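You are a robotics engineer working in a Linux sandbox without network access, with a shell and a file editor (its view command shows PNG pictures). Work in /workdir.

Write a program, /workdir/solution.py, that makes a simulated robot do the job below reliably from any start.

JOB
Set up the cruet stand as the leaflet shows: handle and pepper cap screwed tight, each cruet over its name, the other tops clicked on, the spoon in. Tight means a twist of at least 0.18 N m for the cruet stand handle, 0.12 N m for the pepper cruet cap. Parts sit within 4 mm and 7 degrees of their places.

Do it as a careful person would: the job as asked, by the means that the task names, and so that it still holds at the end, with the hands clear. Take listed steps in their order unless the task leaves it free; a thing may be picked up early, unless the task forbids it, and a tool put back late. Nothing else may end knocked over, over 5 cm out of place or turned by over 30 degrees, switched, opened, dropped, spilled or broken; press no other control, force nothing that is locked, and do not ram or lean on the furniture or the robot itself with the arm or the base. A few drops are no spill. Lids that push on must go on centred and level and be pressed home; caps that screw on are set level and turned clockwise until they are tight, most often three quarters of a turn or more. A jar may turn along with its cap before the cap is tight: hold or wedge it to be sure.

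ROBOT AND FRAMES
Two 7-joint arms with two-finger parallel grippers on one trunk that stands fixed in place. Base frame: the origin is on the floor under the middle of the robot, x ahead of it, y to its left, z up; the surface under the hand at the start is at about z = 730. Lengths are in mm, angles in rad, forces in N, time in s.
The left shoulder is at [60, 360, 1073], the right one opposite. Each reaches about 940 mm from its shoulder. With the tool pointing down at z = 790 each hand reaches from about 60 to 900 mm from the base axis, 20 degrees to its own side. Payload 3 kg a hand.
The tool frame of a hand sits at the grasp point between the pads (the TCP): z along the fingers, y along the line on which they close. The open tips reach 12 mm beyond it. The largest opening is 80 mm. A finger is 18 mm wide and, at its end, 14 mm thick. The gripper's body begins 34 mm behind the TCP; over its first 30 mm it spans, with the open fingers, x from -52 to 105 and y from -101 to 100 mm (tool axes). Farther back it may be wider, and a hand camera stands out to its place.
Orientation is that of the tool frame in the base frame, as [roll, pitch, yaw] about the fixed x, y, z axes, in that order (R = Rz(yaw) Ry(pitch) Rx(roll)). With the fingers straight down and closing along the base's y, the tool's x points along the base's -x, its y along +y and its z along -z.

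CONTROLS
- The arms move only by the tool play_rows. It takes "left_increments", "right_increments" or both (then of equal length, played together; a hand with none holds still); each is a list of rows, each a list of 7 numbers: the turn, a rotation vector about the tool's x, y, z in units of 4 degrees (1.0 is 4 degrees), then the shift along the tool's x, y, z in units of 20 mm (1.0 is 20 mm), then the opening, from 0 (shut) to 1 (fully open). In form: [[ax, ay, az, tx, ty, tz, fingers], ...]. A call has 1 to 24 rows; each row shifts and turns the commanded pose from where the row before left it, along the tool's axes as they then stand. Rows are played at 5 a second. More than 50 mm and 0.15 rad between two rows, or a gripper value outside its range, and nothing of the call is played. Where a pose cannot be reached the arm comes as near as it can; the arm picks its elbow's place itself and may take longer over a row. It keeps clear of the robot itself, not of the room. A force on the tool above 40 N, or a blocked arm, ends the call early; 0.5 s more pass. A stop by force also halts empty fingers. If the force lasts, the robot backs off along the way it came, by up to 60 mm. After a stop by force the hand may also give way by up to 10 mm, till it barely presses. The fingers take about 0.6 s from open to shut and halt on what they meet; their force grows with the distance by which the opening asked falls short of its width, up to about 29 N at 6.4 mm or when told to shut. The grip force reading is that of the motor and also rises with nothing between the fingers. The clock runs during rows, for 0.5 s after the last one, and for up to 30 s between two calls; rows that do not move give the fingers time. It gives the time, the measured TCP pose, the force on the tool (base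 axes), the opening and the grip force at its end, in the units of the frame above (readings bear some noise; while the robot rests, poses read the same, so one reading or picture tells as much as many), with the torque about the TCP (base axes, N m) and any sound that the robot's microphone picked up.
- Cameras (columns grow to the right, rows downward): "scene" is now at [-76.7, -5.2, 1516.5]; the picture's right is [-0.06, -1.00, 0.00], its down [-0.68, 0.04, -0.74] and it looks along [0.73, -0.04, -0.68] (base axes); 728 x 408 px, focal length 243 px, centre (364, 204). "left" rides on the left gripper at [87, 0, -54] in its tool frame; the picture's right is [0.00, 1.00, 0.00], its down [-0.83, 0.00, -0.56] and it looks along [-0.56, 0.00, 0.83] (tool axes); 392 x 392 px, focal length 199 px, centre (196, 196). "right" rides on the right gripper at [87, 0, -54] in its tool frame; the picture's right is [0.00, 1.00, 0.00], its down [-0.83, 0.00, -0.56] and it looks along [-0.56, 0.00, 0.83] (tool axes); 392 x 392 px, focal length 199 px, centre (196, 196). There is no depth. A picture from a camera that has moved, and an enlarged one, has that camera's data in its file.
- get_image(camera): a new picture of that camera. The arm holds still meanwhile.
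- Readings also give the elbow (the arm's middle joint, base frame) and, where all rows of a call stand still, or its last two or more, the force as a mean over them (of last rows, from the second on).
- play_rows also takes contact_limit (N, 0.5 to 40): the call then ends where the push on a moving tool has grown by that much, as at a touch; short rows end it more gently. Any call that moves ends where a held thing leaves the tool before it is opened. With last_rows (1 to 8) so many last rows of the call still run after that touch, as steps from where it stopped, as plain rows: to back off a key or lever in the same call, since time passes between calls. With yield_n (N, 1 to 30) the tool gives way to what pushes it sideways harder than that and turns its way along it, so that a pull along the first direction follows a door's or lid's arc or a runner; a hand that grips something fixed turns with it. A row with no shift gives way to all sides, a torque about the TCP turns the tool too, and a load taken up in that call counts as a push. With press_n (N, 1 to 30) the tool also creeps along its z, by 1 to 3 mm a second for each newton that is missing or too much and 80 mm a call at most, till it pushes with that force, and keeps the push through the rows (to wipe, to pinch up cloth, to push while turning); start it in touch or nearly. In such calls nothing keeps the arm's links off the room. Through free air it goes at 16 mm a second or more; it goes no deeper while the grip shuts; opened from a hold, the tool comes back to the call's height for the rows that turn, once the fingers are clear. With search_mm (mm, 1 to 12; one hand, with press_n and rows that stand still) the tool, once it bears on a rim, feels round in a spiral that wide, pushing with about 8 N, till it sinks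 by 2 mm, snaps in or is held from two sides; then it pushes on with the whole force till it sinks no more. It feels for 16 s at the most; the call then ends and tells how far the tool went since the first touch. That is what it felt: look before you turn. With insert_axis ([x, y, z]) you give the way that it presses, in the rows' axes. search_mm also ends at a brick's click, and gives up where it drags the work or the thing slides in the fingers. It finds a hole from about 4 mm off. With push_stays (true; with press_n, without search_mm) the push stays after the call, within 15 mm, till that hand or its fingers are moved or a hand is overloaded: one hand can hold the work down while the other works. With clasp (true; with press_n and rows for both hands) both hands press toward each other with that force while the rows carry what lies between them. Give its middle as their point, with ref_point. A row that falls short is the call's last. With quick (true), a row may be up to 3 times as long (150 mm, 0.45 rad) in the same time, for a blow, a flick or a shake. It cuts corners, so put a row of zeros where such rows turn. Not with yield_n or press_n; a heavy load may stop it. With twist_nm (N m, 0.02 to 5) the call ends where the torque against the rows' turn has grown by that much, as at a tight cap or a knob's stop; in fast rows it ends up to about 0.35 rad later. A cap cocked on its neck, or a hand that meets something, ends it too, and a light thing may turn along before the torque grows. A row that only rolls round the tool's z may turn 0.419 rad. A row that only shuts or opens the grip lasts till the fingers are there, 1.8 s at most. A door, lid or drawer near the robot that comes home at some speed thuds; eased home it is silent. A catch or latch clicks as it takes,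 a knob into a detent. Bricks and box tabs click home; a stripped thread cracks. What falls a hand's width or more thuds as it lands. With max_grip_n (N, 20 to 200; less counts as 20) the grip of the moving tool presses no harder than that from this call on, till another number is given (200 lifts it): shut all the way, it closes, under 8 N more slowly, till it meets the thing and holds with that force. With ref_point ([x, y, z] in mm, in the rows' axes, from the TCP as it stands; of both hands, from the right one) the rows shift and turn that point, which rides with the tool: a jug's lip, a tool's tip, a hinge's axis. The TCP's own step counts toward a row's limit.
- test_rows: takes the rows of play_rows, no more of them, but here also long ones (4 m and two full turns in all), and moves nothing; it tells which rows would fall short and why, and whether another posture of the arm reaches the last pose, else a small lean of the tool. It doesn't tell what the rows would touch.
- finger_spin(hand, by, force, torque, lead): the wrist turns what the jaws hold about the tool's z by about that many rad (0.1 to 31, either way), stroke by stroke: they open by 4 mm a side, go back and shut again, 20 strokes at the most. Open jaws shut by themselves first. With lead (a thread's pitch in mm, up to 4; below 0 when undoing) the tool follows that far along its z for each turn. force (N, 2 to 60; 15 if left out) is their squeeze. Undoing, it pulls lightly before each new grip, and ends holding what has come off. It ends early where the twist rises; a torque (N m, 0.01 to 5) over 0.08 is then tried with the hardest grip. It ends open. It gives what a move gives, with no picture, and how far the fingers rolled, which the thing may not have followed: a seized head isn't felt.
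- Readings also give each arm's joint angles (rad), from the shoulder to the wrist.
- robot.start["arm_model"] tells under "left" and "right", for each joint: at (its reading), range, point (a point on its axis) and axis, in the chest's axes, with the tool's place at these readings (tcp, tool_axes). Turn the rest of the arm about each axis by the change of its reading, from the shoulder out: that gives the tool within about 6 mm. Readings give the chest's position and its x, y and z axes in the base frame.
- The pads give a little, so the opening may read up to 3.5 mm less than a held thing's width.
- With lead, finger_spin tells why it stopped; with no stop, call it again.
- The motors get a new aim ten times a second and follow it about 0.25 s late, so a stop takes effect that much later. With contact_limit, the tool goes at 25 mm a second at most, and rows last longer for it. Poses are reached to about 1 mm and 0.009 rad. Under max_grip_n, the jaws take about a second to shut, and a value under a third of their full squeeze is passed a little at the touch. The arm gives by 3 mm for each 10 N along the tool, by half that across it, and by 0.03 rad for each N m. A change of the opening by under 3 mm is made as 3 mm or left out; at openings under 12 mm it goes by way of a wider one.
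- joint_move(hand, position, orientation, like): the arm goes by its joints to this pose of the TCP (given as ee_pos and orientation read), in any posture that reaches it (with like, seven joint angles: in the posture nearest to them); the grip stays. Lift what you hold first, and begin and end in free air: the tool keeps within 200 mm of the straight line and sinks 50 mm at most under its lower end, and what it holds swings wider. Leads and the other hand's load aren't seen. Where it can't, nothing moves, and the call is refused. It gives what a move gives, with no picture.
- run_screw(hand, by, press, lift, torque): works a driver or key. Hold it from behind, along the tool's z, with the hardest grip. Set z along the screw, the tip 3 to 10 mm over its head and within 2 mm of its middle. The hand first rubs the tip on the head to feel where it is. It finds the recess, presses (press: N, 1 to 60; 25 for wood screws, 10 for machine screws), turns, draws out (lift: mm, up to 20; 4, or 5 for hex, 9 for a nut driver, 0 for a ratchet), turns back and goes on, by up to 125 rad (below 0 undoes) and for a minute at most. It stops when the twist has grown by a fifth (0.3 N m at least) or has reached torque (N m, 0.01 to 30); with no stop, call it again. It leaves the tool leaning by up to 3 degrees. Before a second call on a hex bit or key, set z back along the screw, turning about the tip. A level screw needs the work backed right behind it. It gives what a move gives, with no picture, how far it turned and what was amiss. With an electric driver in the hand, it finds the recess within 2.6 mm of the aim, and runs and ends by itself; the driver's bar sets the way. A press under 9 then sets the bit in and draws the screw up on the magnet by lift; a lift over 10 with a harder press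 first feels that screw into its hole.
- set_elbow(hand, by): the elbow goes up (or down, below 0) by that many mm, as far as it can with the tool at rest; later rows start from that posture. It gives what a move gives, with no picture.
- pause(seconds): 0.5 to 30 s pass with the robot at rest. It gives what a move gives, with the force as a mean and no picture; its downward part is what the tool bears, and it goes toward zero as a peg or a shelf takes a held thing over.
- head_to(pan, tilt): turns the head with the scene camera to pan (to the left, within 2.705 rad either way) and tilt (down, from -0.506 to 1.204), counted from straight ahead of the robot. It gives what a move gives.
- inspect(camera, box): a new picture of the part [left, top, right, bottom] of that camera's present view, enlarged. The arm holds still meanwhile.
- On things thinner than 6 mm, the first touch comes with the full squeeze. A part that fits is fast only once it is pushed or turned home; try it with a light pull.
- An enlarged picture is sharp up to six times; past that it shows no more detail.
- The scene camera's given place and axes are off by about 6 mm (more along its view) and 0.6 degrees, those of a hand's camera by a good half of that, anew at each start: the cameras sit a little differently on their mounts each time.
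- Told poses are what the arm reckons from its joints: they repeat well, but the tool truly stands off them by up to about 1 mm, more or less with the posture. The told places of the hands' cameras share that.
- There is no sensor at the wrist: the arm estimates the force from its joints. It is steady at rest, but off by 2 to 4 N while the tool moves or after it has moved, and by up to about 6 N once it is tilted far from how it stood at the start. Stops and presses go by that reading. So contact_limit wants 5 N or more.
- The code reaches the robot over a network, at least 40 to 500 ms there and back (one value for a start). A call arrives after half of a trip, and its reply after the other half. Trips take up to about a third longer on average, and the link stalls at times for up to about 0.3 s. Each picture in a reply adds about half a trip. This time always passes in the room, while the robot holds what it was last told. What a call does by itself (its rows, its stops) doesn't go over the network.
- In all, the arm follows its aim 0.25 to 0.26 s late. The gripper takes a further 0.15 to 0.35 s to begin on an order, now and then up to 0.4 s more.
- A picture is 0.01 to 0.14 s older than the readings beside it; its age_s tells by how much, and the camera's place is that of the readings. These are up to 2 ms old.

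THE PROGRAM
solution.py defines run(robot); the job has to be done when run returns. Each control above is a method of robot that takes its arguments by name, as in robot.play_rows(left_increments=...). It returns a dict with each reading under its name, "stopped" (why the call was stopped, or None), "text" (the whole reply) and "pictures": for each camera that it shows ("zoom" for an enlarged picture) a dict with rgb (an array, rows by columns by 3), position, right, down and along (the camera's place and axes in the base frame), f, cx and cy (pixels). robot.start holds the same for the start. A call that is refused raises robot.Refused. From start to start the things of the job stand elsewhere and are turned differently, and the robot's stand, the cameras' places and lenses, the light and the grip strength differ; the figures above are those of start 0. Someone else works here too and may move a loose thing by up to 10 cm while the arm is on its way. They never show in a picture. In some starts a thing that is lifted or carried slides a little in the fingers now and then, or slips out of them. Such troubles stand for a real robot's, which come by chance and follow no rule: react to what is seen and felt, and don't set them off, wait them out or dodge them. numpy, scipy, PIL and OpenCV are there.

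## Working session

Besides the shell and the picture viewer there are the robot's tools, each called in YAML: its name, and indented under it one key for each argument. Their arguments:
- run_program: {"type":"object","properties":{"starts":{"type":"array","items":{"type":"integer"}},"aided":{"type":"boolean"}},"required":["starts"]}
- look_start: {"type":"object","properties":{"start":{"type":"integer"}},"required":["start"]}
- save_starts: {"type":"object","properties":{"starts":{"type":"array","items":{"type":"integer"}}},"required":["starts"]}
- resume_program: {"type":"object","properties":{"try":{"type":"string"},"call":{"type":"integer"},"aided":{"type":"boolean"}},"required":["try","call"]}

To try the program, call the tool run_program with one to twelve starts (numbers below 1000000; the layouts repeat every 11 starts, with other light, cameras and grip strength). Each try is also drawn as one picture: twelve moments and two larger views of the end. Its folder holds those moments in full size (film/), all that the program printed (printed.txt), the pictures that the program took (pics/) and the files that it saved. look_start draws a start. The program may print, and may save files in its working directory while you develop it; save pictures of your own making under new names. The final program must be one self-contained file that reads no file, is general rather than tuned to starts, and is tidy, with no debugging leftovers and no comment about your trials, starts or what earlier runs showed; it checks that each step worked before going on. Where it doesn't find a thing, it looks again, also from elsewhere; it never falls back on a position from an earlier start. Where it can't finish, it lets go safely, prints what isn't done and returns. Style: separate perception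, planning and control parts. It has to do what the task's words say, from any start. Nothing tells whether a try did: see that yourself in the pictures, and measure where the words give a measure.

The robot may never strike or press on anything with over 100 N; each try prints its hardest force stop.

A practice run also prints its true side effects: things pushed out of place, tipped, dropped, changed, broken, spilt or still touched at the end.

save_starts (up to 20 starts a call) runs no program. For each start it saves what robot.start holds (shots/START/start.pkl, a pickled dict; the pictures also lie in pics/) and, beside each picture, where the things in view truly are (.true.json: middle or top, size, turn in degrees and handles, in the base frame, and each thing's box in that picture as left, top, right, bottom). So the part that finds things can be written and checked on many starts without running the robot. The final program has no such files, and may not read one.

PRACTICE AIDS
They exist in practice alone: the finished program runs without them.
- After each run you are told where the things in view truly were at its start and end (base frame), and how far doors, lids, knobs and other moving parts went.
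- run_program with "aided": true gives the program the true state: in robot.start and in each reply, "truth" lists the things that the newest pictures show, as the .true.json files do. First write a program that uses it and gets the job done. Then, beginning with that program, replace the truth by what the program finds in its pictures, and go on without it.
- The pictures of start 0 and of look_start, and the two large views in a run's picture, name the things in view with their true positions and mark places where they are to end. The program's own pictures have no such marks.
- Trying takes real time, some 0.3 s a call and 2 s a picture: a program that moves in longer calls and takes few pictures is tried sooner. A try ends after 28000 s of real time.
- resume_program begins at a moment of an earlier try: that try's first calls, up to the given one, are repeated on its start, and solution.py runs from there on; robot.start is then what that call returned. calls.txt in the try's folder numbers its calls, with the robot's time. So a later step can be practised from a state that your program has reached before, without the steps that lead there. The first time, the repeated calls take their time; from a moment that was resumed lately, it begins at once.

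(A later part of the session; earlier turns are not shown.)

```bash
cd /workdir && ls && ls dev src && wc -l src/* && ls -d tries/* 2>/dev/null | tail -8; ls -d 04* 2>/dev/null | tail
```

```text
data
dev
mont.py
pics
runs
shots
solution.py
src
start0
tmp
dev:
base0.py
bench.py
build.py
carries.py
drops.py
ed.py
exp0.py
hook_dig.py
hook_slant.py
kin0.py
kin_old.py
l.sh
lg.sh
lib.py
loaded.py
meas.py
ov.py
pm.sh
tail.py

src:
a_geometry.py
b_parts.py
c_perception.py
d_planning.py
e_control.py
f_handling.py
g_job.py
   347 src/a_geometry.py
   142 src/b_parts.py
   559 src/c_perception.py
   546 src/d_planning.py
   205 src/e_control.py
   494 src/f_handling.py
   219 src/g_job.py
  2512 total
```

```bash
cd /workdir && ls runs | tail -8; ls runs/049_start149; cat dev/l.sh; cat src/g_job.py
```

```text
047_start150
047_start151
047_start152
048_start152
049_start149
049_start151
049_start152
049_start153
calls.txt
film
film.png
log.txt
pics
printed.txt
solution.py
state0.pkl
state1037.pkl
state153.pkl
state196.pkl
state282.pkl
state370.pkl
state465.pkl
state537.pkl
state587.pkl
state636.pkl
state688.pkl
state737.pkl
state789.pkl
state820.pkl
state887.pkl
state941.pkl
state977.pkl
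views.pkl
#!/bin/bash
# l.sh rundir-pattern from-pattern lines [width]
f=$(ls -d /workdir/runs/*$1* | tail -1)/log.txt
sed -n "/${2:-.}/,\$p" $f | grep -vE '^    look' | grep -vE '^    [0-9]+ play_ [lr] [0-9]+  \[.*\]  *$' | sed 's/ q \[[^]]*\]//; s/ Mz [-0-9.]*//; s/{.contact_limit.: \([0-9]*\)}/c\1/; s/row [0-9]* (\(left\|right\) hand): //' | grep -vE "${5:- joint }" | head -${3:-40} | cut -c1-${4:-170}


# =============================================================================
# The job
# =============================================================================

HANDLE_TWIST, CAP_TWIST = 0.18, 0.12    # N m asked for
SURE, SPARE = 0.05, 0.10                # N m on top: what has to be read, and what is aimed at
HANDLE_TURN = 1095.0                    # about how far the handle's thread runs
BOW_WIDTH, CAP_WIDTH, CRUET_WIDTH = 7.6, 34.0, 38.0
ATTEMPTS, PATIENCE = 6, 20              # mishaps that may happen in one step, and in all


class Job:
    """The steps in their order; one that fails its check is tried again."""

    def __init__(self, robot):
        self.handler = Handler(robot)
        self.scene, self.planner = self.handler.scene, self.handler.planner
        self.done, self.failures = set(), Counter()

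    def steps(self):
        steps = {"find the things": self.look_round, "make room": self.make_room}
        for name in ORDER:
            steps[f"mount the {name}"] = partial(self.mount, name)
            if name == "handle":
                steps.update({"tighten the handle": self.tighten_handle,
                              "set the cap on": self.set_cap_on, "tighten the cap": self.tighten_cap})
            if name in TOPS:
                steps[f"click the {name} on"] = partial(self.click_on, name)
        return {**steps, "check the stand": self.review}

    def look_round(self):
        self.handler.get_bearings(self.failures["find the things"] % 3)
        self.handler.survey(SEARCH_ORDER)

    def make_room(self):
        """Brings forward what the stand would hem in later."""
        handler, scene = self.handler, self.scene
        for name in list(self.planner.hemmed_in(scene)):
            views = handler.study(name)
            move = self.planner.clearing(name, scene, scene.centre("base"))
            if move:
                handler.pick_up(move, views)
                handler.put_down(move)

    def seat_of(self, name):
        scene, part = self.scene, self.scene.parts[name]
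        return [seat_station(part, scene.poses[part.host], scene.centre("base"))]

    def set_on(self, name):
        """Takes a part to its seat, gets it in, lets go and checks that it stays."""
        handler = self.handler
        move = handler.bring(name, partial(self.seat_of, name))
        if not (handler.insert(move, 1.6, CLEAR_EVIDENCE) or handler.insert(move, 3.0, SOME_EVIDENCE)):
            raise Mishap(f"the {name} would not go on")
        arm = handler.arms[move.hand]
        if name in TOPS and arm.click():
            self.done.add(f"click the {name} on")
        if name == "handle":
            handler.draw_stand_nearer(arm)
        handler.let_go(arm)
        handler.check_seat(arm, name)

    def mount(self, name):
        """After a mishap the part may have dropped into place; less proof will do if it is lost."""
        support = STRAY_SUPPORT if name in self.scene.poses else STAND_SUPPORT
        if not (self.failures[f"mount the {name}"] and self.handler.shows_seated(name, 3, support)):
            self.set_on(name)
        self.scene.on_stand.append(name)

    def click_on(self, name):
        """For a top that did not snap while it was held."""
        move = self.planner.pressing(name, self.scene, *self.seat_of(name))
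        if not (move and self.handler.press_home(move)):
            raise Mishap(f"the {name} was not heard to snap")

    def over_bow(self, hand):
        """A hand's pose on the handle's bow, and how far its wrist can turn on from there."""
        room = (heading(self.scene.poses["handle"][:3, 0]) - STROKE_ENDS[hand] - 75) % 180 + 75
        point = carry(self.scene.seat("handle"), BOW_GRIP * UP)
        return placed(pointing(STROKE_ENDS[hand] + room, 0), point), room

    def tighten_handle(self):
        """Turns the bow from above, stroke by stroke, and by small steps once it may be seated."""
        handler, scene = self.handler, self.scene
        _, hand = self.planner.turner(carry(scene.seat("handle"), BOW_GRIP * UP))
        arm, (tool, room) = handler.arm(hand), self.over_bow(hand)
        arm.open_to(62)
        handler.travel(arm, raised(tool, 40), *(tool @ turn(UP, np.linspace(0, room, 4))))
        if not scene.track("base", [handler.look(arm, scene.centre("base"), 90)]):
            raise Mishap("the stand is no longer where it was")
        ahead, rose, torque = HANDLE_TURN, False, 0
        while torque < HANDLE_TWIST + SURE:
            if ahead < -HANDLE_TURN:
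                raise Mishap("the handle did not get tight")
            tool, room = self.over_bow(hand)
            arm.twist(arm.wrist_room - room, 20)
            arm.follow([tool], 8, contact_limit=8)
            if rose or -60 < ahead < 3:
                torque = arm.twist_home(BOW_WIDTH, HANDLE_TWIST + SPARE, 15)
                rose = torque > 0.08
            else:
                rose = arm.stroke(BOW_WIDTH, min(180, room, ahead if ahead > 0 else 180))
            ahead -= max(room - arm.wrist_room, 20 * rose)
            scene.poses["handle"] = placed(turn(UP, heading(arm.tool[:3, 0])),
                                           scene.seat("handle")[:3, 3])
        scene.poses["handle"] = raised(scene.poses["handle"], -3)
        arm.follow([raised(arm.tool, 40)], 15)

    def stand_free(self):
        """Gets the pepper cruet to stand where a hand can work on it from above; gives pictures."""
        handler, scene, name = self.handler, self.scene, "pepper cruet"
        for _ in range(3):
            views = handler.study(name)
            if self.planner.open_above(scene.poses[name], scene):
                return views
            handler.put_down(handler.bring(name, partial(self.planner.capping_spots, scene)))
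        raise Mishap("the pepper cruet does not stand free")

    def set_cap_on(self):
        self.stand_free()
        self.set_on("pepper cap")
        self.scene.parts["pepper cruet"] = LOOSELY_CAPPED
        del self.scene.poses["pepper cap"]

    def lift_by_cap(self):
        """Gives the cap its first turn with the right hand, and holds the cruet up by it."""
        handler, scene, name = self.handler, self.scene, "pepper cruet"
        arm, views = handler.arms["right"], self.stand_free()
        tool = handler.reach_for(Move(name, "right", CAP_WIDTH, from_above(scene.poses[name])), views)
        arm.stroke(CAP_WIDTH, CAP_STROKE)
        tool = placed(arm.tool, tool[:3, 3] - UP)
        arm.follow([tool], 4)
        handler.lift(arm, name, CAP_WIDTH, tool)
        meeting = self.planner.meeting(scene.held.grip, scene.obstacles())
        if meeting is None:
            raise Mishap("the hands have no room to meet")
        handler.travel(arm, meeting)
        handler.check_load(arm)

    def screw_cap(self):
        """Screws the cap home while the left hand holds the cruet; the right one takes it back."""
        arm, scene = self.handler.arms["right"], self.scene
        try:
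            for _ in range(4):
                arm.open_to(CAP_WIDTH + 2 * PLAY)
                arm.spin(CAP_TWIST + SPARE)
                scene.parts["pepper cruet"] = CAPPED
                if arm.twist_home(CAP_WIDTH, CAP_TWIST + SPARE) > CAP_TWIST + SURE:
                    return self.done.add("tighten the cap")
            raise Mishap("the cap did not get tight")
        finally:
            arm.open_to(0)
            arm.rest()
            grip = inverse(arm.tool) @ scene.poses["pepper cruet"]
            scene.hold("pepper cruet", "right", CAP_WIDTH, grip)

    def tighten_cap(self):
        """Tightens the cap between both hands, since the light cruet would turn along with it."""
        handler, scene, name = self.handler, self.scene, "pepper cruet"
        left, right = handler.arms["left"], handler.arms["right"]
        self.lift_by_cap()
        grip = side_grip(scene.poses[name])
        away = raised(drawn_back(grip, 200), 50)
        left.open_to(70)
        handler.swing(left, away, grip)
        handler.parked.discard("left")
        try:
            left.follow([drawn_back(grip, 70)])
            left.follow([grip], 5, contact_limit=8)
            left.open_to(0)
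            left.rest()
            if left.empty and not right.empty:
                scene.uncap()
                self.done.remove("set the cap on")
            left.check_width(CRUET_WIDTH)
            self.screw_cap()
        finally:
            left.open_to(70)
            left.try_way([drawn_back(left.tool, 70), away])
            handler.park("left")
        handler.check_load(right)
        handler.put_down(self.planner.transfer(name, scene, self.seat_of(name), at_once=False)
                         or self.planner.clearing(name, scene, scene.centre("base")))

    def review(self):
        self.handler.notice_strays(self.handler.find_stand())
        if len(self.scene.on_stand) <= len(ORDER):
            raise Mishap("a part has left its place")

    def open_goals(self):
        """The steps that are not done yet, or have come undone."""
        for name in set(ORDER) - set(self.scene.on_stand):
            self.done -= {f"mount the {name}", f"tighten the {name}"}
        return [goal for goal in self.steps() if goal not in self.done]

    def run(self):
        troubled = False
        while goals := self.open_goals():
            if self.failures[goals[0]] >= ATTEMPTS or self.failures.total() >= PATIENCE:
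                print("Not done:", "; ".join(goals))
                break
            try:
                if troubled:
                    self.handler.recover()
                else:
                    self.steps()[goals[0]]()
                    self.done.add(goals[0])
                troubled = False
            except Mishap as mishap:
                print(f"While trying to {goals[0]}: {mishap}.")
                troubled = True
                self.failures[goals[0]] += 1
        self.handler.retire()


def run(robot):
    Job(robot).run()
```

```bash
cd /workdir && cat src/f_handling.py
```

```text
# =============================================================================
# Handling: looking for things, taking them and putting them in place
# =============================================================================

SEARCH_ORDER = ("frame", "mustard lid", "oil stopper", "vinegar stopper", "oil cruet",
                "vinegar cruet", "handle", "spoon", "mustard cruet", "pepper cap", "pepper cruet")
FIRST_LIFT, LOOKOUT = 30.0, 130.0
OVERRUN = 20.0      # how much deeper than expected a hand feels for the touch


class Handler:
    """Joins perception, planning and control into checked actions; a failed check is a Mishap."""

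    def __init__(self, robot):
        link = Link(robot)
        self.arms = {hand: Arm(link, hand) for hand in HANDS}
        self.planner, self.scene = Planner(robot.start), Scene()
        self.parked, self.close_ups = set(), []

    # ---- getting about

    def arm(self, hand):
        """The arm of a hand, once the other one is out of its way."""
        self.park(*(other for other in HANDS if other != hand))
        self.parked.discard(hand)
        return self.arms[hand]

    def park(self, *hands):
        for hand in [hand for hand in hands if hand not in self.parked]:
            self.swing(self.arms[hand], placed(pointing(0, 20, 180), (500, HANDS[hand] * 450, 1150)))
            self.parked.add(hand)

    def ways(self, arm, start, end, attitudes=()):
        return self.planner.crossings(arm.hand, start, end, arm.width, self.scene.obstacles(),
                                      self.scene.load(arm.hand), attitudes)

    def swing(self, arm, pose, then=None):
        """Rises and goes by the joints to a high pose, in a posture that suits the next one."""
        kinematics = self.planner.arms[arm.hand]
        high = self.planner.staging(arm.hand, arm.tool, self.scene)
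        above = raised(arm.tool, high[2, 3] - arm.tool[2, 3])
        arm.try_way(next(self.ways(arm, arm.tool, high), [above, high]))
        if arm.tool[2, 3] < high[2, 3] - 60:
            arm.swing(high, kinematics.best(high, arm.joints)[0][0])
        near = arm.joints if then is None else kinematics.best(then)[0][0]
        joints = kinematics.best(pose, near)[0][0]
        if not arm.swing(pose, joints):
            for stop, posture in self.planner.stops(arm.hand, arm.joints, joints, self.scene):
                arm.swing(stop, posture)
            if not (arm.swing(pose, joints) or arm.swing(pose)):
                self.planner.shunned.append((arm.hand, pose if then is None else then))
                raise Mishap(f"the {arm.hand} arm found no way by its joints")

    def glide(self, arm, goal, onward):
        """Goes to a pose in the arm's present posture, if it can go on from there; tells whether so.

        With a load it tries more ways to turn, since that keeps the load low.
        """
        kinematics, start = self.planner.arms[arm.hand], arm.tool
        turnings = kinematics.turnings(arm.joints, start, goal) if self.scene.load(arm.hand) else [()]
        for attitudes in turnings:
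            for way in islice(self.ways(arm, start, goal, attitudes), 2):
                if kinematics.keeps_posture(arm.joints, [start, *way]) and arm.can_follow(way + onward):
                    arm.follow(way)
                    return kinematics.room(arm.joints) > 0.12
        return False

    def travel(self, arm, goal, *then):
        """Takes a hand over everything to a pose, in a posture that can go on to further poses."""
        high = self.planner.staging(arm.hand, goal, self.scene)
        if self.glide(arm, goal, [*then, goal, *next(self.ways(arm, goal, high), [])]):
            return
        lowest = min((goal, *then), key=lambda pose: pose[2, 3])
        self.swing(arm, high, lowest)
        way = next((way for way in islice(self.ways(arm, arm.tool, goal), 2)
                    if arm.can_follow([*way, *then])), None)
        if not way:
            self.planner.shunned.append((arm.hand, lowest))
            raise Mishap(f"the {arm.hand} arm found no way")
        arm.follow(way)

    # ---- looking

    def look(self, arm, point, radius):
        return arm.look(point, radius, self.scene.load(arm.hand))

    def get_bearings(self, attempt):
        """Finds base, board and leaflet from high up, and calibrates both cameras on the base."""
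        scene, views = self.scene, []
        for hand, side in HANDS.items():
            arm, place = self.arms[hand], (640 - 50 * attempt, side * (300 - 30 * attempt), 1150)
            self.swing(arm, placed(pointing(0, 20, 180), place))
            views.append(self.look(arm, np.array([place[0], 0, TABLE_HEIGHT]), 1000))
            arm.follow([placed(pointing(0, 55, 180), place)])
            views.append(self.look(arm, np.array([place[0], 0, TABLE_HEIGHT]), 1000))
        self.parked.clear()
        scene.poses.clear()
        base = find_large("base", views[::2], [], ((450, -350), (1000, 350)),
                          TABLE_HEIGHT + BOARD_THICKNESS)
        for view in views[::2]:
            alone = fit(Body(BASE, base.pose), [view], [], LEVEL, (12,) + FAR) if base.support else base
            if alone.support < STAND_SUPPORT:
                raise Mishap("the base was not found")
            balance(view.camera, view, alone.pose)
        for name, centre, reach in (("board", 0 * X, 160), ("leaflet", 240 * X, 160)):
            found = find_large(name, views, [], square(base.pose[:3, 3] + centre, reach), TABLE_HEIGHT)
            if found.support < LEAST_SUPPORT:
                raise Mishap(f"the {name} was not found")
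            scene.poses[name] = found.pose @ turn(UP, 180 * (found.pose[0, 0] < 0))
        scene.poses["base"] = base.pose
        floor = np.mean([self.calibrate(hand) for hand in HANDS])
        for name, level in (("base", 0), ("board", BOARD_THICKNESS), ("leaflet", BOARD_THICKNESS)):
            scene.poses[name][2, 3] = floor - level
            if level:
                scene.poses[name] = fit(scene.body(name), views, [], LEVEL, (10,) + FAR).pose

    def calibrate(self, hand):
        """Calibrates a hand's camera, and gives the height of the board's top."""
        scene, arm = self.scene, self.arm(hand)
        for _ in range(3):
            middle, views = scene.poses["base"][:3, 3] + PLATE * UP, []
            poses = calibration_poses(arm.camera, HANDS[hand], middle)
            for pose in compress(poses, self.planner.workable(hand, poses, 80, scene.obstacles())):
                self.travel(arm, pose)
                views.append(self.look(arm, middle, 85))
            if len(views) > 4:
                base = fit(scene.body("base"), views[:1], [], LEVEL, (12,) + FAR).pose
                balance(arm.camera, views[0], base)
                base, agreed = calibrate(arm.camera, views, base)
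                if agreed:
                    scene.poses["base"] = base
                    return base[2, 3]
            arm.camera.error, arm.camera.gain = np.eye(4), np.ones(3, np.float32)
            self.find_stand(hand)
        raise Mishap(f"the {hand} camera could not be calibrated")

    def survey(self, names, margin=0):
        """Pictures the whole board and its surroundings, and searches there for parts."""
        scene, views = self.scene, []
        middle = scene.poses["board"][:3, 3] + BOARD_THICKNESS * UP
        for hand, side in HANDS.items():
            arm, attitude = self.arm(hand), pointing(0, 25, 180)
            for x, y in ((-20 - margin, 330), (-70 + margin / 2, 70)):
                eye = middle + (x, side * y, 470)
                self.travel(arm, placed(attitude, eye - (attitude @ arm.camera.mount)[:3, 3]))
                views += [self.look(arm, middle + (x, side * y, 0), 160 + margin)
                          for x, y in product((-110, 150), (110, 380))]
        scene.refit_board(views)
        if not scene.track("base", views):
            scene.find_stand(views)
        region = middle[:2] - (230, 480) - margin, middle[:2] + (260, 480) + margin
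        for name in names:
            scene.find(name, views, region)

    def overview(self, point, radius, hand=None, aslant=False):
        """Two pictures of a place from above."""
        scene = self.scene
        hands = sorted(HANDS, key=lambda one: 120 * (one in self.parked) - HANDS[one] * point[1])
        for hand in [scene.held.hand] if scene.held else [hand] if hand else hands:
            arm = self.arms[hand]
            for poses in overview_poses(arm.camera, point, aslant):
                if self.planner.workable(hand, poses, 80, scene.obstacles()).all():
                    views = []
                    for pose in sorted(poses, key=lambda one: np.linalg.norm(one - arm.tool)):
                        self.travel(self.arm(hand), pose)
                        views.append(self.look(arm, point, radius))
                    return views
        raise Mishap("no hand can look there")

    def find_stand(self, hand=None):
        views = self.overview(self.scene.centre("base"), 200, hand)
        if not self.scene.find_stand(views):
            raise Mishap("the stand was not found")
        return views

    def notice_strays(self, views):
        """Strikes off the stand's list the cruets and tops that show elsewhere, and not in place."""
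        scene = self.scene
        for name in scene.on_stand[:2:-1]:
            pose = scene.stray_pose(name, views)
            if pose is not None and not self.shows_seated(name, 6, STAND_SUPPORT):
                scene.on_stand.remove(name)
                scene.poses[name] = pose

    def examine(self, name):
        """Searches round a loose part's last place; gives pictures with it in their middle, if any."""
        scene = self.scene
        for _ in range(3 * (name in scene.poses)):
            centre = scene.centre(name)
            views = self.overview(centre, 150)
            if not scene.find(name, self.close_ups + views, square(centre, 140), leaning=True):
                break
            if np.linalg.norm(scene.centre(name) - centre) < 40:
                return views
        scene.poses.pop(name, None)
        return None

    def study(self, name):
        """Finds a loose part anew, and its neighbours if they have moved; gives the pictures.

        Unless it shows about as well as it ever did, the whole table is searched as well.
        """
        scene, finds = self.scene, []
        for margin in (None, 0, 40, 80):
            if margin is not None:
                self.survey([name], margin)
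            if views := self.examine(name):
                finds.append((scene.supports[name], scene.poses[name], views))
            if finds and (margin is not None or finds[0][0] > 0.6 * scene.best_supports[name]):
                break
        if not finds:
            raise Mishap(f"the {name} was not found")
        scene.supports[name], scene.poses[name], views = max(finds, key=lambda find: find[0])
        for other in scene.loose():
            if other != name and not scene.still_there(other, views):
                scene.find(other, views, square(scene.centre(other), 130))
        return views

    # ---- taking and leaving

    def reach_for(self, move, views):
        """Brings the open fingers round a part, with two more looks at it on the way.

        If those speak against going on, they are kept for the next search.
        """
        scene, arm, name = self.scene, self.arm(move.hand), move.name
        part, planned, ready = scene.parts[name], scene.poses[name], drawn_back(move.source, RUN_UP)
        arm.open_to(move.width + 2 * PLAY)
        self.travel(arm, raised(ready, 85), ready, move.source, raised(move.source, 90))
        self.close_ups = []
        for pose in (raised(ready, 85), ready):
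            arm.follow([pose])
            self.close_ups.append(self.look(arm, scene.centre(name), part.shape.radius + 20))
            if not scene.refit(name, views + self.close_ups):
                raise Mishap(f"the {name} is no longer where it was")
        tool = carried_along(part, move.source, planned, scene.poses[name])
        if (hand_gaps(tool[None], arm.opening, scene.obstacles(name))[0] < 1
                or scene.looks_otherwise(name, views + self.close_ups)):
            raise Mishap(f"the {name} lies otherwise than it seemed")
        self.close_ups = []
        arm.follow([drawn_back(tool, RUN_UP - 10), drawn_back(tool, 8)], 5, contact_limit=8)
        arm.follow([tool], 4, contact_limit=8)
        return tool

    def lift(self, arm, name, width, tool):
        """Shuts the fingers on a part and lifts it a little; sets it back if it slips."""
        scene = self.scene
        arm.shut_on(width)
        scene.hold(name, arm.hand, width, inverse(tool) @ scene.poses[name])
        try:
            arm.follow([raised(tool, FIRST_LIFT)], 8)
            self.check_load(arm)
        except Mishap:
            if not arm.empty:
                arm.feel(tool)
            arm.open_to(max(width, arm.width) + 2 * PLAY)
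            scene.drop(tool)
            raise

    def pick_up(self, move, views):
        self.lift(self.arms[move.hand], move.name, move.width, self.reach_for(move, views))

    def check_load(self, arm):
        """Makes sure that the part is still in the hand, and finds how it sits there."""
        held = self.scene.held
        arm.check_width(held.width)
        shape = self.scene.parts[held.name].shape
        centre = carry(arm.tool @ held.grip, shape.centre)
        self.scene.refit_held(self.look(arm, centre, shape.radius + 25))

    def let_go(self, arm):
        """Opens the fingers and draws the hand back along them."""
        held, tool = self.scene.held, arm.tool
        self.scene.poses[held.name], self.scene.held = tool @ held.grip, None
        arm.open_to(held.width + 2 * PLAY)
        arm.follow([drawn_back(tool, RUN_UP)], 10)

    def put_down(self, move):
        if not move:
            raise Mishap(f"no spot was found for the {self.scene.held.name}")
        arm, tool = self.arms[move.hand], move.target
        self.travel(arm, raised(tool, 40), tool, drawn_back(tool, RUN_UP))
        self.check_load(arm)
        tool = carried_along(self.scene.parts[move.name], tool, tool @ self.scene.held.grip,
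                             move.station.pose)
        arm.try_way([raised(tool, 12)], 5, contact_limit=8)
        arm.feel(raised(tool, -DROPS[1] - OVERRUN))
        if arm.tool[2, 3] > tool[2, 3] + 3:
            arm.feel(raised(tool, -DROPS[1] - OVERRUN))
        self.let_go(arm)

    def aim(self, arm, views, tool, evidence):
        """Looks at the stand and the held part, and gives the tool's pose for the part's seat."""
        scene, name = self.scene, self.scene.held.name
        host = scene.parts[name].host
        arm.check_width(scene.held.width)
        views.append(self.look(arm, scene.seat(name)[:3, 3], 75 if host in scene.on_stand else 55))
        scene.refit_held(views[-1], evidence)
        if not scene.track_host(host, views):
            raise Mishap(f"the {host} is no longer where it was")
        return carried_along(scene.parts[name], tool, tool @ scene.held.grip, scene.seat(name))

    def sink(self, arm, tool):
        """Lowers the held part by feel toward the tool's pose, and tells whether it went in."""
        name = self.scene.held.name
        depth = self.scene.parts[name].depth
        for _ in range(3):
            if not arm.feel(raised(tool, -OVERRUN)):
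                raise Mishap(f"there is nothing under the {name}")
            short = arm.tool[2, 3] - tool[2, 3]
            if short < max(depth / 3, 7.5):
                return True
            if short > depth - 6:
                break
        return False

    def insert(self, move, radius, evidence):
        """Aims the held part at its seat and tries it there, then at a radius round it.

        The hand that brings the handle hides most of the stand, so it first looks from farther back.
        """
        arm, tool, lift, views = self.arms[move.hand], move.target, move.station.lift, []
        entry, hover, above = (shift(offset) for offset in lift[1:4])
        way = [above @ tool, hover @ tool, entry @ tool, tool, drawn_back(tool, RUN_UP)]
        lookout = drawn_back(way[0], LOOKOUT)
        if move.name == "handle" and self.planner.workable(
                move.hand, [lookout], arm.width, self.scene.obstacles()).all():
            self.travel(arm, lookout, *way)
            views.append(self.look(arm, self.scene.centre("base"), 90))
        self.travel(arm, *way)
        for offset in (hover, entry):
            tool = self.aim(arm, views, tool, evidence)
            arm.follow([offset @ tool], 10)
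        tool = self.aim(arm, views, tool, evidence)
        arm.link.sounds = ""
        for aside in [0 * X, *turn(UP, range(0, 360, 60))[:, :3, 0] * radius]:
            arm.follow([entry @ shift(aside) @ tool], 3)
            if self.sink(arm, shift(aside) @ tool):
                return True
            arm.follow([entry @ shift(aside) @ tool], 5)
        return False

    def draw_stand_nearer(self, arm):
        """Slides the stand by the held handle, if no hand could turn that where it stands."""
        slide = self.planner.slide_nearer(self.scene)
        if slide.any():
            arm.follow([shift(slide) @ arm.tool], 4)
            self.scene.move_stand(shift(slide) @ self.scene.poses["base"])

    def slide_stand(self, move):
        """Grips the stand, takes most of its weight and slides it over the board."""
        scene, arm, views = self.scene, self.arm(move.hand), []
        grasp, ready = inverse(scene.poses[move.name]) @ move.source, drawn_back(move.source, RUN_UP)
        arm.open_to(move.width + 3 * PLAY)
        self.travel(arm, raised(ready, 85), ready, move.source, move.target)
        for pose in (raised(ready, 85), ready):
            arm.follow([pose], 5, contact_limit=10)
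            views.append(self.look(arm, scene.centre("base"), 90))
            if not scene.track("base", views):
                raise Mishap("the stand is no longer where it was")
        tool, slide = scene.poses[move.name] @ grasp, move.target @ inverse(move.source)
        arm.follow([drawn_back(tool, RUN_UP - 10), tool], 4, contact_limit=8)
        arm.shut_on(move.width)
        arm.follow([raised(tool, 4), slide @ raised(tool, 4), slide @ tool], 3)
        scene.move_stand(slide @ scene.poses["base"])
        arm.open_to(move.width + 3 * PLAY)
        ready = drawn_back(arm.tool, RUN_UP)
        arm.follow([ready, raised(ready, 85)], 10)
        if not scene.track("base", [self.look(arm, scene.centre("base"), 90)]):
            raise Mishap("the stand did not follow the hand")

    def centre_stand(self):
        """Slides the stand toward the board's middle, and tells whether it had to and could."""
        scene = self.scene
        offset = (scene.poses["board"] - scene.poses["base"])[:3, 3] * (1, 1, 0)
        slide = self.planner.free_part(scene, offset)
        move = np.linalg.norm(slide) > 20 and self.planner.sliding(scene, slide)
        if move:
            self.slide_stand(move)
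        return bool(move)

    def dig_out(self, name):
        """Slides the stand off a part that it hems in, takes that into the open and slides it back."""
        scene = self.scene
        move, middle = self.planner.making_way(name, scene), scene.centre("board")
        if move:
            self.slide_stand(move)
            spots = partial(self.planner.open_spots, name, scene, middle, scene.centre("base"))
            self.put_down(self.bring(name, spots, stand_stays=True))
            self.centre_stand()
        return bool(move)

    def press_home(self, move):
        """Pushes on a seated top with the shut fingers, and tells whether it was heard to snap."""
        scene, arm, tool = self.scene, self.arm(move.hand), move.target
        entry, hover, above = (shift(offset) for offset in move.station.lift[1:4])
        arm.open_to(0)
        self.travel(arm, above @ tool, hover @ tool, entry @ tool, tool)
        views = [self.look(arm, scene.centre(move.name), 75)]
        arm.follow([hover @ tool], 10)
        views.append(self.look(arm, scene.centre(move.name), 75))
        if not scene.track_host(move.name, views):
            raise Mishap("the stand is no longer where it was")
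        tool = shift((scene.poses[move.name] - move.station.pose)[:3, 3]) @ tool
        arm.follow([entry @ tool], 5, contact_limit=8)
        arm.link.sounds = ""
        snapped = arm.feel(raised(tool, -8)) and arm.click()
        arm.follow([entry @ tool, hover @ tool, above @ tool], 8)
        return snapped

    def shows_seated(self, name, tolerance, support):
        """Whether two slanting pictures show a part at its seat."""
        scene, part = self.scene, self.scene.parts[name]
        views = self.overview(carry(scene.seat(name), part.shape.centre), 100, aslant=True)
        return scene.track_host(part.host, views) and scene.is_seated(name, views, tolerance, support)

    def check_seat(self, arm, name):
        """Looks at a part that has just been left on its seat, and again from elsewhere if in doubt."""
        scene, host = self.scene, self.scene.parts[name].host
        views = [self.look(arm, scene.centre(name), 70)]
        arm.follow([raised(arm.tool, 85)])
        views.append(self.look(arm, scene.centre(name), 70))
        if not (scene.track_host(host, views) and scene.is_seated(name, views, 3, LEAST_SUPPORT)
                or self.shows_seated(name, 6, LEAST_SUPPORT)):
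            raise Mishap(f"the {name} does not sit in its place")

    def bring(self, name, stations, stand_stays=False):
        """Takes a part, by way of other spots if need be, and gives the move to one of the stations."""
        for _ in range(8):
            views = self.study(name)
            wanted = stations()
            move = wanted and self.planner.next_move(name, self.scene, wanted)
            if not move:
                if stand_stays or not (self.centre_stand() or self.dig_out(name)):
                    raise Mishap(f"no way was found to handle the {name}")
                continue
            self.pick_up(move, views)
            landing = move.target @ self.scene.held.grip
            if apart(PARTS[move.name].shape, landing, move.station.pose) > 2.5:
                move = self.planner.transfer(move.name, self.scene, [move.station]) or move
            if any(move.station is station for station in wanted):
                return move
            self.put_down(move)
        raise Mishap(f"the {name} did not get there")

    def recover(self):
        """After a mishap: frees the hands, finds the stand again and lays down what is held."""
        scene = self.scene
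        if "board" not in scene.poses or "base" not in scene.poses:
            return
        for hand in [hand for hand in HANDS if hand not in self.parked]:
            arm = self.arms[hand]
            arm.rest()
            if scene.load(hand) and arm.empty:
                scene.drop(arm.tool)
            if scene.load(hand):
                scene.held = scene.held._replace(width=arm.width + 1)
            else:
                arm.open_to(max(arm.opening, arm.width + 2 * PLAY * (not arm.opening)))
            arm.try_way(self.planner.escape(hand, arm.tool, arm.width, scene.obstacles(),
                                            scene.load(hand), scene.centre("base")), 5, contact_limit=10)
        views = self.find_stand()
        self.lay_aside()
        self.notice_strays(views)

    def lay_aside(self):
        scene = self.scene
        if scene.held:
            self.check_load(self.arms[scene.held.hand])
            self.put_down(self.planner.clearing(scene.held.name, scene, scene.centre("base")))

    def lower_anywhere(self, arm):
        """Lowers the held part, just as it hangs, onto the nearest free part of the board."""
        scene, part = self.scene, self.scene.parts[self.scene.held.name]
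        centre = carry(arm.tool @ scene.held.grip, part.shape.centre)
        spots = self.planner.spots(part, scene.poses["board"], scene.obstacles(),
                                   lambda places: -np.linalg.norm(places - centre, axis=1) / 3)
        for spot in islice(spots, 1):
            tool = shift(carry(spot.pose, part.shape.centre) - centre) @ arm.tool
            arm.try_way(next(self.ways(arm, arm.tool, raised(tool, 60)), [arm.tool]), contact_limit=10)
        arm.feel(placed(arm.tool, arm.tool[:3, 3] * (1, 1, 0) + TABLE_HEIGHT * UP))
        self.let_go(arm)

    def retire(self):
        """Sets down whatever is still held, and takes both hands out of the way."""
        with suppress(Mishap):
            self.lay_aside()
        for hand, arm in self.arms.items():
            with suppress(Mishap):
                if self.scene.load(hand):
                    self.lower_anywhere(arm)
            with suppress(Mishap):
                self.park(hand)
```

```bash
cd /workdir && cat src/b_parts.py src/e_control.py
```

```text
# =============================================================================
# The things of the job, and the gripper
# =============================================================================

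PITCH = 28.28           # each name lies this far from the post, along and across the base
PLATE = 14.0            # height of the base's plate
BOARD_THICKNESS = 12.0
TABLE_HEIGHT = 730.0    # roughly; the pictures tell it exactly
CRUETS = ("oil cruet", "vinegar cruet", "pepper cruet", "mustard cruet")
TOPS = ("oil stopper", "vinegar stopper", "mustard lid")
ORDER = ("frame", "handle", *CRUETS, *TOPS, "spoon")
NAMES = {"oil cruet": (YELLOW, 1, 1), "pepper cruet": (BLACK, 1, -1),
         "mustard cruet": (CREAM, -1, 1), "vinegar cruet": (RED, -1, -1)}


def spot(radius, colour, x, y, z):
    return Turned([(radius + 0.5, 0, STEEL), (radius, 0, colour), (0, 0)], shift(x, y, z))


def cruet(colour, band, level, *glass):
    filling = Turned([(0, 3, colour), (level, 3), (level, 40, CLEAR), (19.1, 40, band),
                      (19.1, 50, CLEAR), (level, 50, colour), (0, 50)])
    return filling, Turned([(0, 0, CLEAR), (17.5, 0), (19, 1.5), (19, 52), *glass])


def stopper(colour, *head):
    return Turned([(0, 0, colour), (4.5, 0), (6.15, 1.7), (6.15, 12), (10, 12), (10, 14.5),
                   (5, 15.5), *head])


def cap(z=0.0):
    holes = [(0, 0)] + [(5.5 * np.cos(a), 5.5 * np.sin(a)) for a in np.arange(6) * np.pi / 3]
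    return (Turned([(0, 12, STEEL), (14, 12), (14, 0), (17, 0), (17, 14), (15.5, 19.5),
                    (12, 23.5), (8, 26), (0, 26)], shift(0, 0, z)),
            *(spot(1.2, BLACK, x, y, z + 26) for x, y in holes))


def holder(inner, outer, height, x, y):
    return Turned([(inner, 0, WOOD), (outer, 0), (outer, height), (inner, height), (inner, 0)],
                  shift(x, y, BOARD_THICKNESS))


BOTTLE_NECK = (10.5, 68), (10.5, 84), (7.7, 84), (6.5, 82.5), (6.5, 68), (0, 68)
PEPPER = cruet(GREY, JET, 18.6, (13.5, 58), (13.5, 70), (0, 70))
RING = [(19.7, 0, STEEL), (23.5, 0), (23.5, 7.2), (20.7, 7.2), (19.7, 6.2), (19.7, 0)]
BOW = [(19.4 + 3.8 * np.cos(a), 3.8 * np.sin(a), STEEL) for a in np.linspace(0, 2 * np.pi, 13)]

BASE = Shape(
    Turned([(0, 0, STEEL), (74, 0), (74, 6), (69, PLATE), (12, PLATE), (7.5, 22), (7.5, 38),
            (9, 45), (0, 45)]),
    Block((-5.5, -5.5, 45), (5.5, 5.5, 65), STEEL),
    Turned([(0, 65, STEEL), (3, 65), (3, 80), (0, 80)]),
    *(spot(17.85, colour, i * PITCH, j * PITCH, PLATE + 0.3) for colour, i, j in NAMES.values()))
TABLE = Shape(Block((-600, -900, -40), (600, 900, 0)))
BOARD = Shape(Block((-150, -370, 0), (150, 370, BOARD_THICKNESS), BAIZE))
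HOLDERS = Shape(holder(6.5, 14, 12, -60, 150), holder(6.5, 14, 12, -60, 220),
                holder(14.5, 20, 8, -60, -150), holder(6, 13, 44, -60, -310),
                holder(0, 2.5, 14, 100, -145))
LEAFLET = Shape(Block((0, -210, 0), (4, 210, 303), CREAM, turn(Y, 28.6)),
                Block((0, -210, 0), (20, 210, 303), None, turn(Y, 28.6)),
                Block((0, -210, 0), (190, 210, 2), CREAM))

# anchor: a point deep in the part's colour.  bands: (from, to, radius) where it may be gripped.
# host and seat: what it goes on, and where.  depth: how far it goes in.
# tilts: how it usually rests.  spins: the sides from which it can be gripped.
# length: for a grip from end to end.  grain: how coarse the search for it may be.
Part = namedtuple("Part", "shape colour anchor tilts bands host seat depth spins length grain",
                  defaults=[(), None, None, 0, range(0, 360, 15), 0, 1])


def on_name(name, shape, anchor, *bands):
    _, i, j = NAMES[name]
    return Part(Shape(*shape, is_round=True, vagueness=0.3), shape[0].colours[0], anchor, (0, 90), bands,
                "base", shift(i * PITCH, j * PITCH, PLATE), 40)


PARTS = {
    "board": Part(BOARD, BAIZE, (0, 0, 0), (0,), grain=7),
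    "leaflet": Part(LEAFLET, CREAM, (0, 0, 0), (0,), grain=6),
    "base": Part(BASE, YELLOW, (PITCH + 10, PITCH, PLATE), (0,), [(52, 65, 5.5)],
                 spins=(0, 90, 180, 270)),
    "frame": Part(
        Shape(*(Block((5.8, -10.3, 0), (10.3, 10.3, 21), STEEL, turn(UP, 90 * k)) for k in range(4)),
              *(Turned(RING, shift(i * PITCH, j * PITCH, 0)) for _, i, j in NAMES.values()),
              vagueness=0.4),
        STEEL, (0, 8, 20), (0,), [(12, 21, 10.3)], "base", shift(0, 0, 45), 35, (0, 90, 180, 270)),
    "handle": Part(
        Shape(Turned([(0, 0, STEEL), (9, 0), (9, 22), (6.2, 28), (4.9, 36), (4.9, 55), (7.5, 66),
                      (3, 75), (0, 75)]),
              Turned(BOW, shift(0, 0, 92) @ turn(X, 90)), vagueness=0.5),
        STEEL, (0, 0, 12), (92,), [(1, 22, 9), (34, 56, 4.9)], "base",
        shift(0, 0, 68) @ turn(UP, 125), 12, (90, 270)),
    "oil cruet": on_name("oil cruet", cruet(YELLOW, YELLOW, 16.5, *BOTTLE_NECK), (0, 0, 40),
                         (2, 52, 19.1), (68, 84, 10.5)),
    "vinegar cruet": on_name("vinegar cruet", cruet(RED, RED, 16.5, *BOTTLE_NECK), (0, 0, 40),
                             (2, 52, 19.1), (68, 84, 10.5)),
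    "pepper cruet": on_name("pepper cruet", PEPPER, (0, 0, 40), (2, 52, 19.1), (58, 70, 13.5)),
    "mustard cruet": on_name(
        "mustard cruet", [Turned([(0, 0, CREAM), (17.5, 0), (19, 1.5), (19, 64), (15.5, 64),
                                  (14.5, 63, CLEAR), (14.5, 5), (0, 5)])], (17, 0, 60), (2, 64, 19)),
    "oil stopper": Part(
        Shape(stopper(YELLOW, (8.7, 18.5), (11.5, 24.5), (11.5, 31), (6, 37), (0, 37)),
              is_round=True),
        YELLOW, (0, 0, 27), (82, 0, 180), [(24.5, 31, 11.5), (1.7, 9, 6.15)], "oil cruet",
        shift(0, 0, 72), 12, length=37),
    "vinegar stopper": Part(
        Shape(stopper(RED, (10.5, 19), (10.5, 29), (2, 43), (0, 43)), is_round=True),
        RED, (0, 0, 24), (91, 0), [(19, 29, 10.5), (1.7, 9, 6.15)], "vinegar cruet",
        shift(0, 0, 72), 12, length=43),
    "pepper cap": Part(Shape(*cap(), vagueness=0.7), STEEL, (10, 0, 23), (0, 90), [(0, 14, 17)],
                       "pepper cruet", shift(0, 0, 66), 4),
    "mustard lid": Part(
        Shape(Turned([(5.2, 0, BLUE), (13, 0), (14, 1), (14, 5), (19, 5), (19, 14), (17, 16),
                      (7, 16), (5.2, 14.2), (5.2, 0)]), is_round=True),
        BLUE, (12, 0, 10), (0, 90, 180), [(5, 14, 19)], "mustard cruet", shift(0, 0, 59), 5),
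    "spoon": Part(
        Shape(Turned([(0, 0, STEEL), (1.5, 0), (4.2, 5), (4.2, 10), (1.7, 18), (1.7, 34),
                      (4.8, 37), (4.8, 42.5, CREAM), (8.5, 42.5), (8.5, 44.5), (6.4, 47),
                      (6.8, 64), (3, 68), (0, 68)]), is_round=True),
        CREAM, (0, 0, 55), (95,), [(47, 64, 6.7), (17, 33, 2.2), (4, 11, 4.2)], "mustard lid",
        shift(0, 0, -26.5), 42.5),
}
LOOSELY_CAPPED, CAPPED = (
    PARTS["pepper cruet"]._replace(shape=Shape(*PEPPER, *cap(z), is_round=True, vagueness=0.4),
                                   bands=[(2, 52, 19.1), (z, z + 14, 17)]) for z in (65, 60))
BY_THE_BOW = PARTS["handle"]._replace(bands=[(107, 115, 3.8)], spins=(0, 180))

# In the tool frame; the finger is the one on the +y side, with its pad at y = 0.
FINGER = Shape(Block((-9, 0, -6), (9, 14, 12), BLACK), Block((-10, 0.5, -14), (10, 20, -6), BLACK),
               Block((-10.5, 1, -34), (10.5, 27, -14), BLACK))
PALM = Shape(Block((-21, -101, -70), (21, 101, -34), CREAM), Block((-32, -101, -107), (32, 101, -70)),
             Block((-52, -17, -77), (0, 17, -43)), Block((70, -20, -80), (105, 20, -45)),
             Block((0, -10, -100), (80, 10, -70)), Block((-44, -90, -165), (44, 90, -107)))


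def gripper_bodies(tool, opening):
    return [Body(PALM, tool), *(Body(FINGER, tool @ turn(UP, side) @ shift(0, opening / 2, 0))
                                for side in (0, 180))]



# =============================================================================
# Control
# =============================================================================

class Mishap(Exception):
    """A step did not go as planned."""


class Refusal(Mishap):
    """The robot would not carry out a call."""


class Link:
    """The robot's calls, its latest readings and what it has heard."""

    def __init__(self, robot):
        self.robot, self.readings, self.sounds = robot, dict(robot.start), ""

    def __call__(self, name, **arguments):
        try:
            reply = getattr(self.robot, name)(**arguments)
        except self.robot.Refused as refusal:
            raise Refusal(f"{name} was refused: {refusal}") from refusal
        self.readings.update(reply)
        self.sounds += str(reply.get("heard", ""))
        return reply


class Arm:
    """One arm with its gripper and its camera.  Moves start from the measured pose."""

    def __init__(self, link, hand):
        self.link, self.hand, self.opening = link, hand, 80.0
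        self.camera = Camera(link.readings["pictures"][hand], self.tool)

    def reading(self, name):
        return np.array(self.link.readings[f"{self.hand}_{name}"])

    @property
    def tool(self):
        return pose_of(Rotation.from_euler("xyz", self.reading("orientation")).as_matrix(),
                       self.reading("ee_pos"))

    @property
    def joints(self):
        return self.reading("joint angles")

    @property
    def width(self):
        return float(self.reading("gripper_width"))

    @property
    def empty(self):
        return self.width < 1.5

    @property
    def wrist_room(self):
        """How far a downward tool can still turn clockwise."""
        return wrap(heading(-self.tool[:3, 0]) - STROKE_ENDS[self.hand] - 120) + 120

    def rows(self, poses):
        rows = []
        for a, b in zip([self.tool, *poses], poses):
            move, spin = step_between(a, b)
            rows.append([*(np.degrees(spin) / 4).tolist(), *(move @ a[:3, :3] / 20).tolist(),
                         self.opening / 80])
        return rows

    def play(self, rows, **options):
        """Plays rows till one of the calls is stopped, and gives the last reply."""
        for i in range(0, len(rows), 24):
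            reply = self.link("play_rows", **{f"{self.hand}_increments": rows[i:i + 24]}, **options)
            if "left the tool" in (reply["stopped"] or ""):
                raise Mishap(f"the {self.hand} hand lost what it held")
            if reply["stopped"]:
                break
        return reply

    def stay(self, count, **options):
        return self.play(self.rows([self.tool] * count), **options)

    def can_follow(self, way):
        rows = self.rows(subdivide([self.tool, *way], 400, 90))
        try:
            reply = self.link("test_rows", **{f"{self.hand}_increments": rows})
        except Refusal:
            return False
        return f"{self.hand} hand would fall short" not in reply

    def try_way(self, way, step=25, angle=7, **options):
        """Goes along a chain of poses by steps of that size, as far as it gets."""
        return self.play(self.rows(subdivide([self.tool, *way], step, angle)), **options)

    def follow(self, way, step=25, angle=7, **options):
        reply = self.try_way(way, step, angle, **options)
        move, spin = step_between(self.tool, way[-1])
        if np.linalg.norm(move) > 10 or np.linalg.norm(spin) > 0.1:
            raise Mishap(f"the {self.hand} hand fell short: {reply['stopped'] or 'out of reach'}")

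    def feel(self, pose):
        """Creeps toward a pose till the tool bears on something, and tells whether it does."""
        return bool(self.try_way([pose], 2, contact_limit=6)["stopped"])

    def swing(self, pose, joints=None):
        """Goes to a pose by the joints, and tells whether the robot found a way."""
        with catch_warnings(action="ignore"):   # at gimbal lock, any of the equal angles will do
            angles = Rotation.from_matrix(pose[:3, :3]).as_euler("xyz")
        posture = {} if joints is None else {"like": joints.tolist()}
        try:
            reply = self.link("joint_move", hand=self.hand, position=pose[:3, 3].tolist(),
                              orientation=angles.tolist(), **posture)
        except Refusal:
            return False
        if reply["stopped"]:
            raise Mishap(f"the {self.hand} arm was stopped: {reply['stopped']}")
        self.rest()
        return True

    def rest(self, seconds=0.5):
        self.link("pause", seconds=seconds)

    def open_to(self, opening):
        if opening != self.opening:
            self.opening = float(min(opening, 80))
            self.stay(3)

    def shut_on(self, width):
        self.open_to(0)
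        self.rest()
        self.check_width(width)

    def check_width(self, width):
        if not -4.5 < self.width - width < 2.5:
            raise Mishap(f"the {self.hand} grip is {self.width:.0f} mm wide instead of {width:.0f}")

    def downward(self):
        return (-self.tool[2, :3]).tolist()

    def press(self, force, count=8, **options):
        """Pushes straight down; the next move has to be a retreat."""
        return self.stay(count, press_n=force, insert_axis=self.downward(), **options)

    def click(self):
        """Presses a top home, harder and harder, and tells whether it was heard to snap."""
        for force in (14, 24, 30, 30):
            if "snap" not in self.link.sounds:
                self.press(force)
        self.press(1)
        return "snap" in self.link.sounds

    def twist(self, angle, step, **options):
        """Turns a downward tool clockwise round its own axis."""
        count = int(abs(angle) / step + 0.99) or 1
        return self.play([[0, 0, angle / count / 4, 0, 0, 0, self.opening / 80]] * count, **options)

    def stroke(self, width, angle):
        """Grips, turns under a light push and opens again; tells whether the twist rose."""
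        opening = self.opening
        self.shut_on(width)
        self.press(10, 4)
        reply = self.twist(angle, 7.5, press_n=10, twist_nm=0.3)
        self.open_to(opening)
        self.follow([raised(self.tool, 8)])
        return "torque" in (reply["stopped"] or "")

    def torque(self):
        self.rest(1)
        return self.reading("moment")[2]

    def spin(self, torque):
        """Screws on what the open fingers surround, and tells whether the twist rose."""
        reply = self.link("finger_spin", hand=self.hand, by=9.0, force=25, torque=torque, lead=4.0)
        self.opening = self.width
        return "twist" in (reply["stopped"] or "")

    def twist_home(self, width, torque, push=0):
        """Turns a seated thread on by small steps toward a torque, and gives the torque reached.

        That is what the reading falls by as the fingers open, which is free of the joints' friction.
        """
        opening, pushing = self.opening, dict(press_n=push, push_stays=True) if push else {}
        self.shut_on(width)
        self.twist(1, 0.25, **pushing)
        slack = self.torque()
        for _ in range(7):
            self.twist(2, 1, **pushing)
            held = self.torque()
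            if held - slack > torque:
                break
        if push:
            self.press(1)
        self.open_to(opening)
        return held - self.torque()

    def look(self, point, radius, load=None):
        """An enlarged picture of what lies within a radius of a point."""
        self.rest()
        local = carry(inverse(self.tool @ self.camera.mount @ self.camera.error), point)
        scale, size = self.camera.f / max(local[2], 20), self.camera.size
        half = np.clip(1.1 * scale * radius, size / 12, size / 2)
        middle = np.clip(size / 2 + scale * local[:2], half, size - half)
        reply = self.link("inspect", camera=self.hand, box=np.r_[middle - half, middle + half].tolist())
        return View(self.camera, reply["pictures"]["zoom"], self.tool, self.width, load)
```

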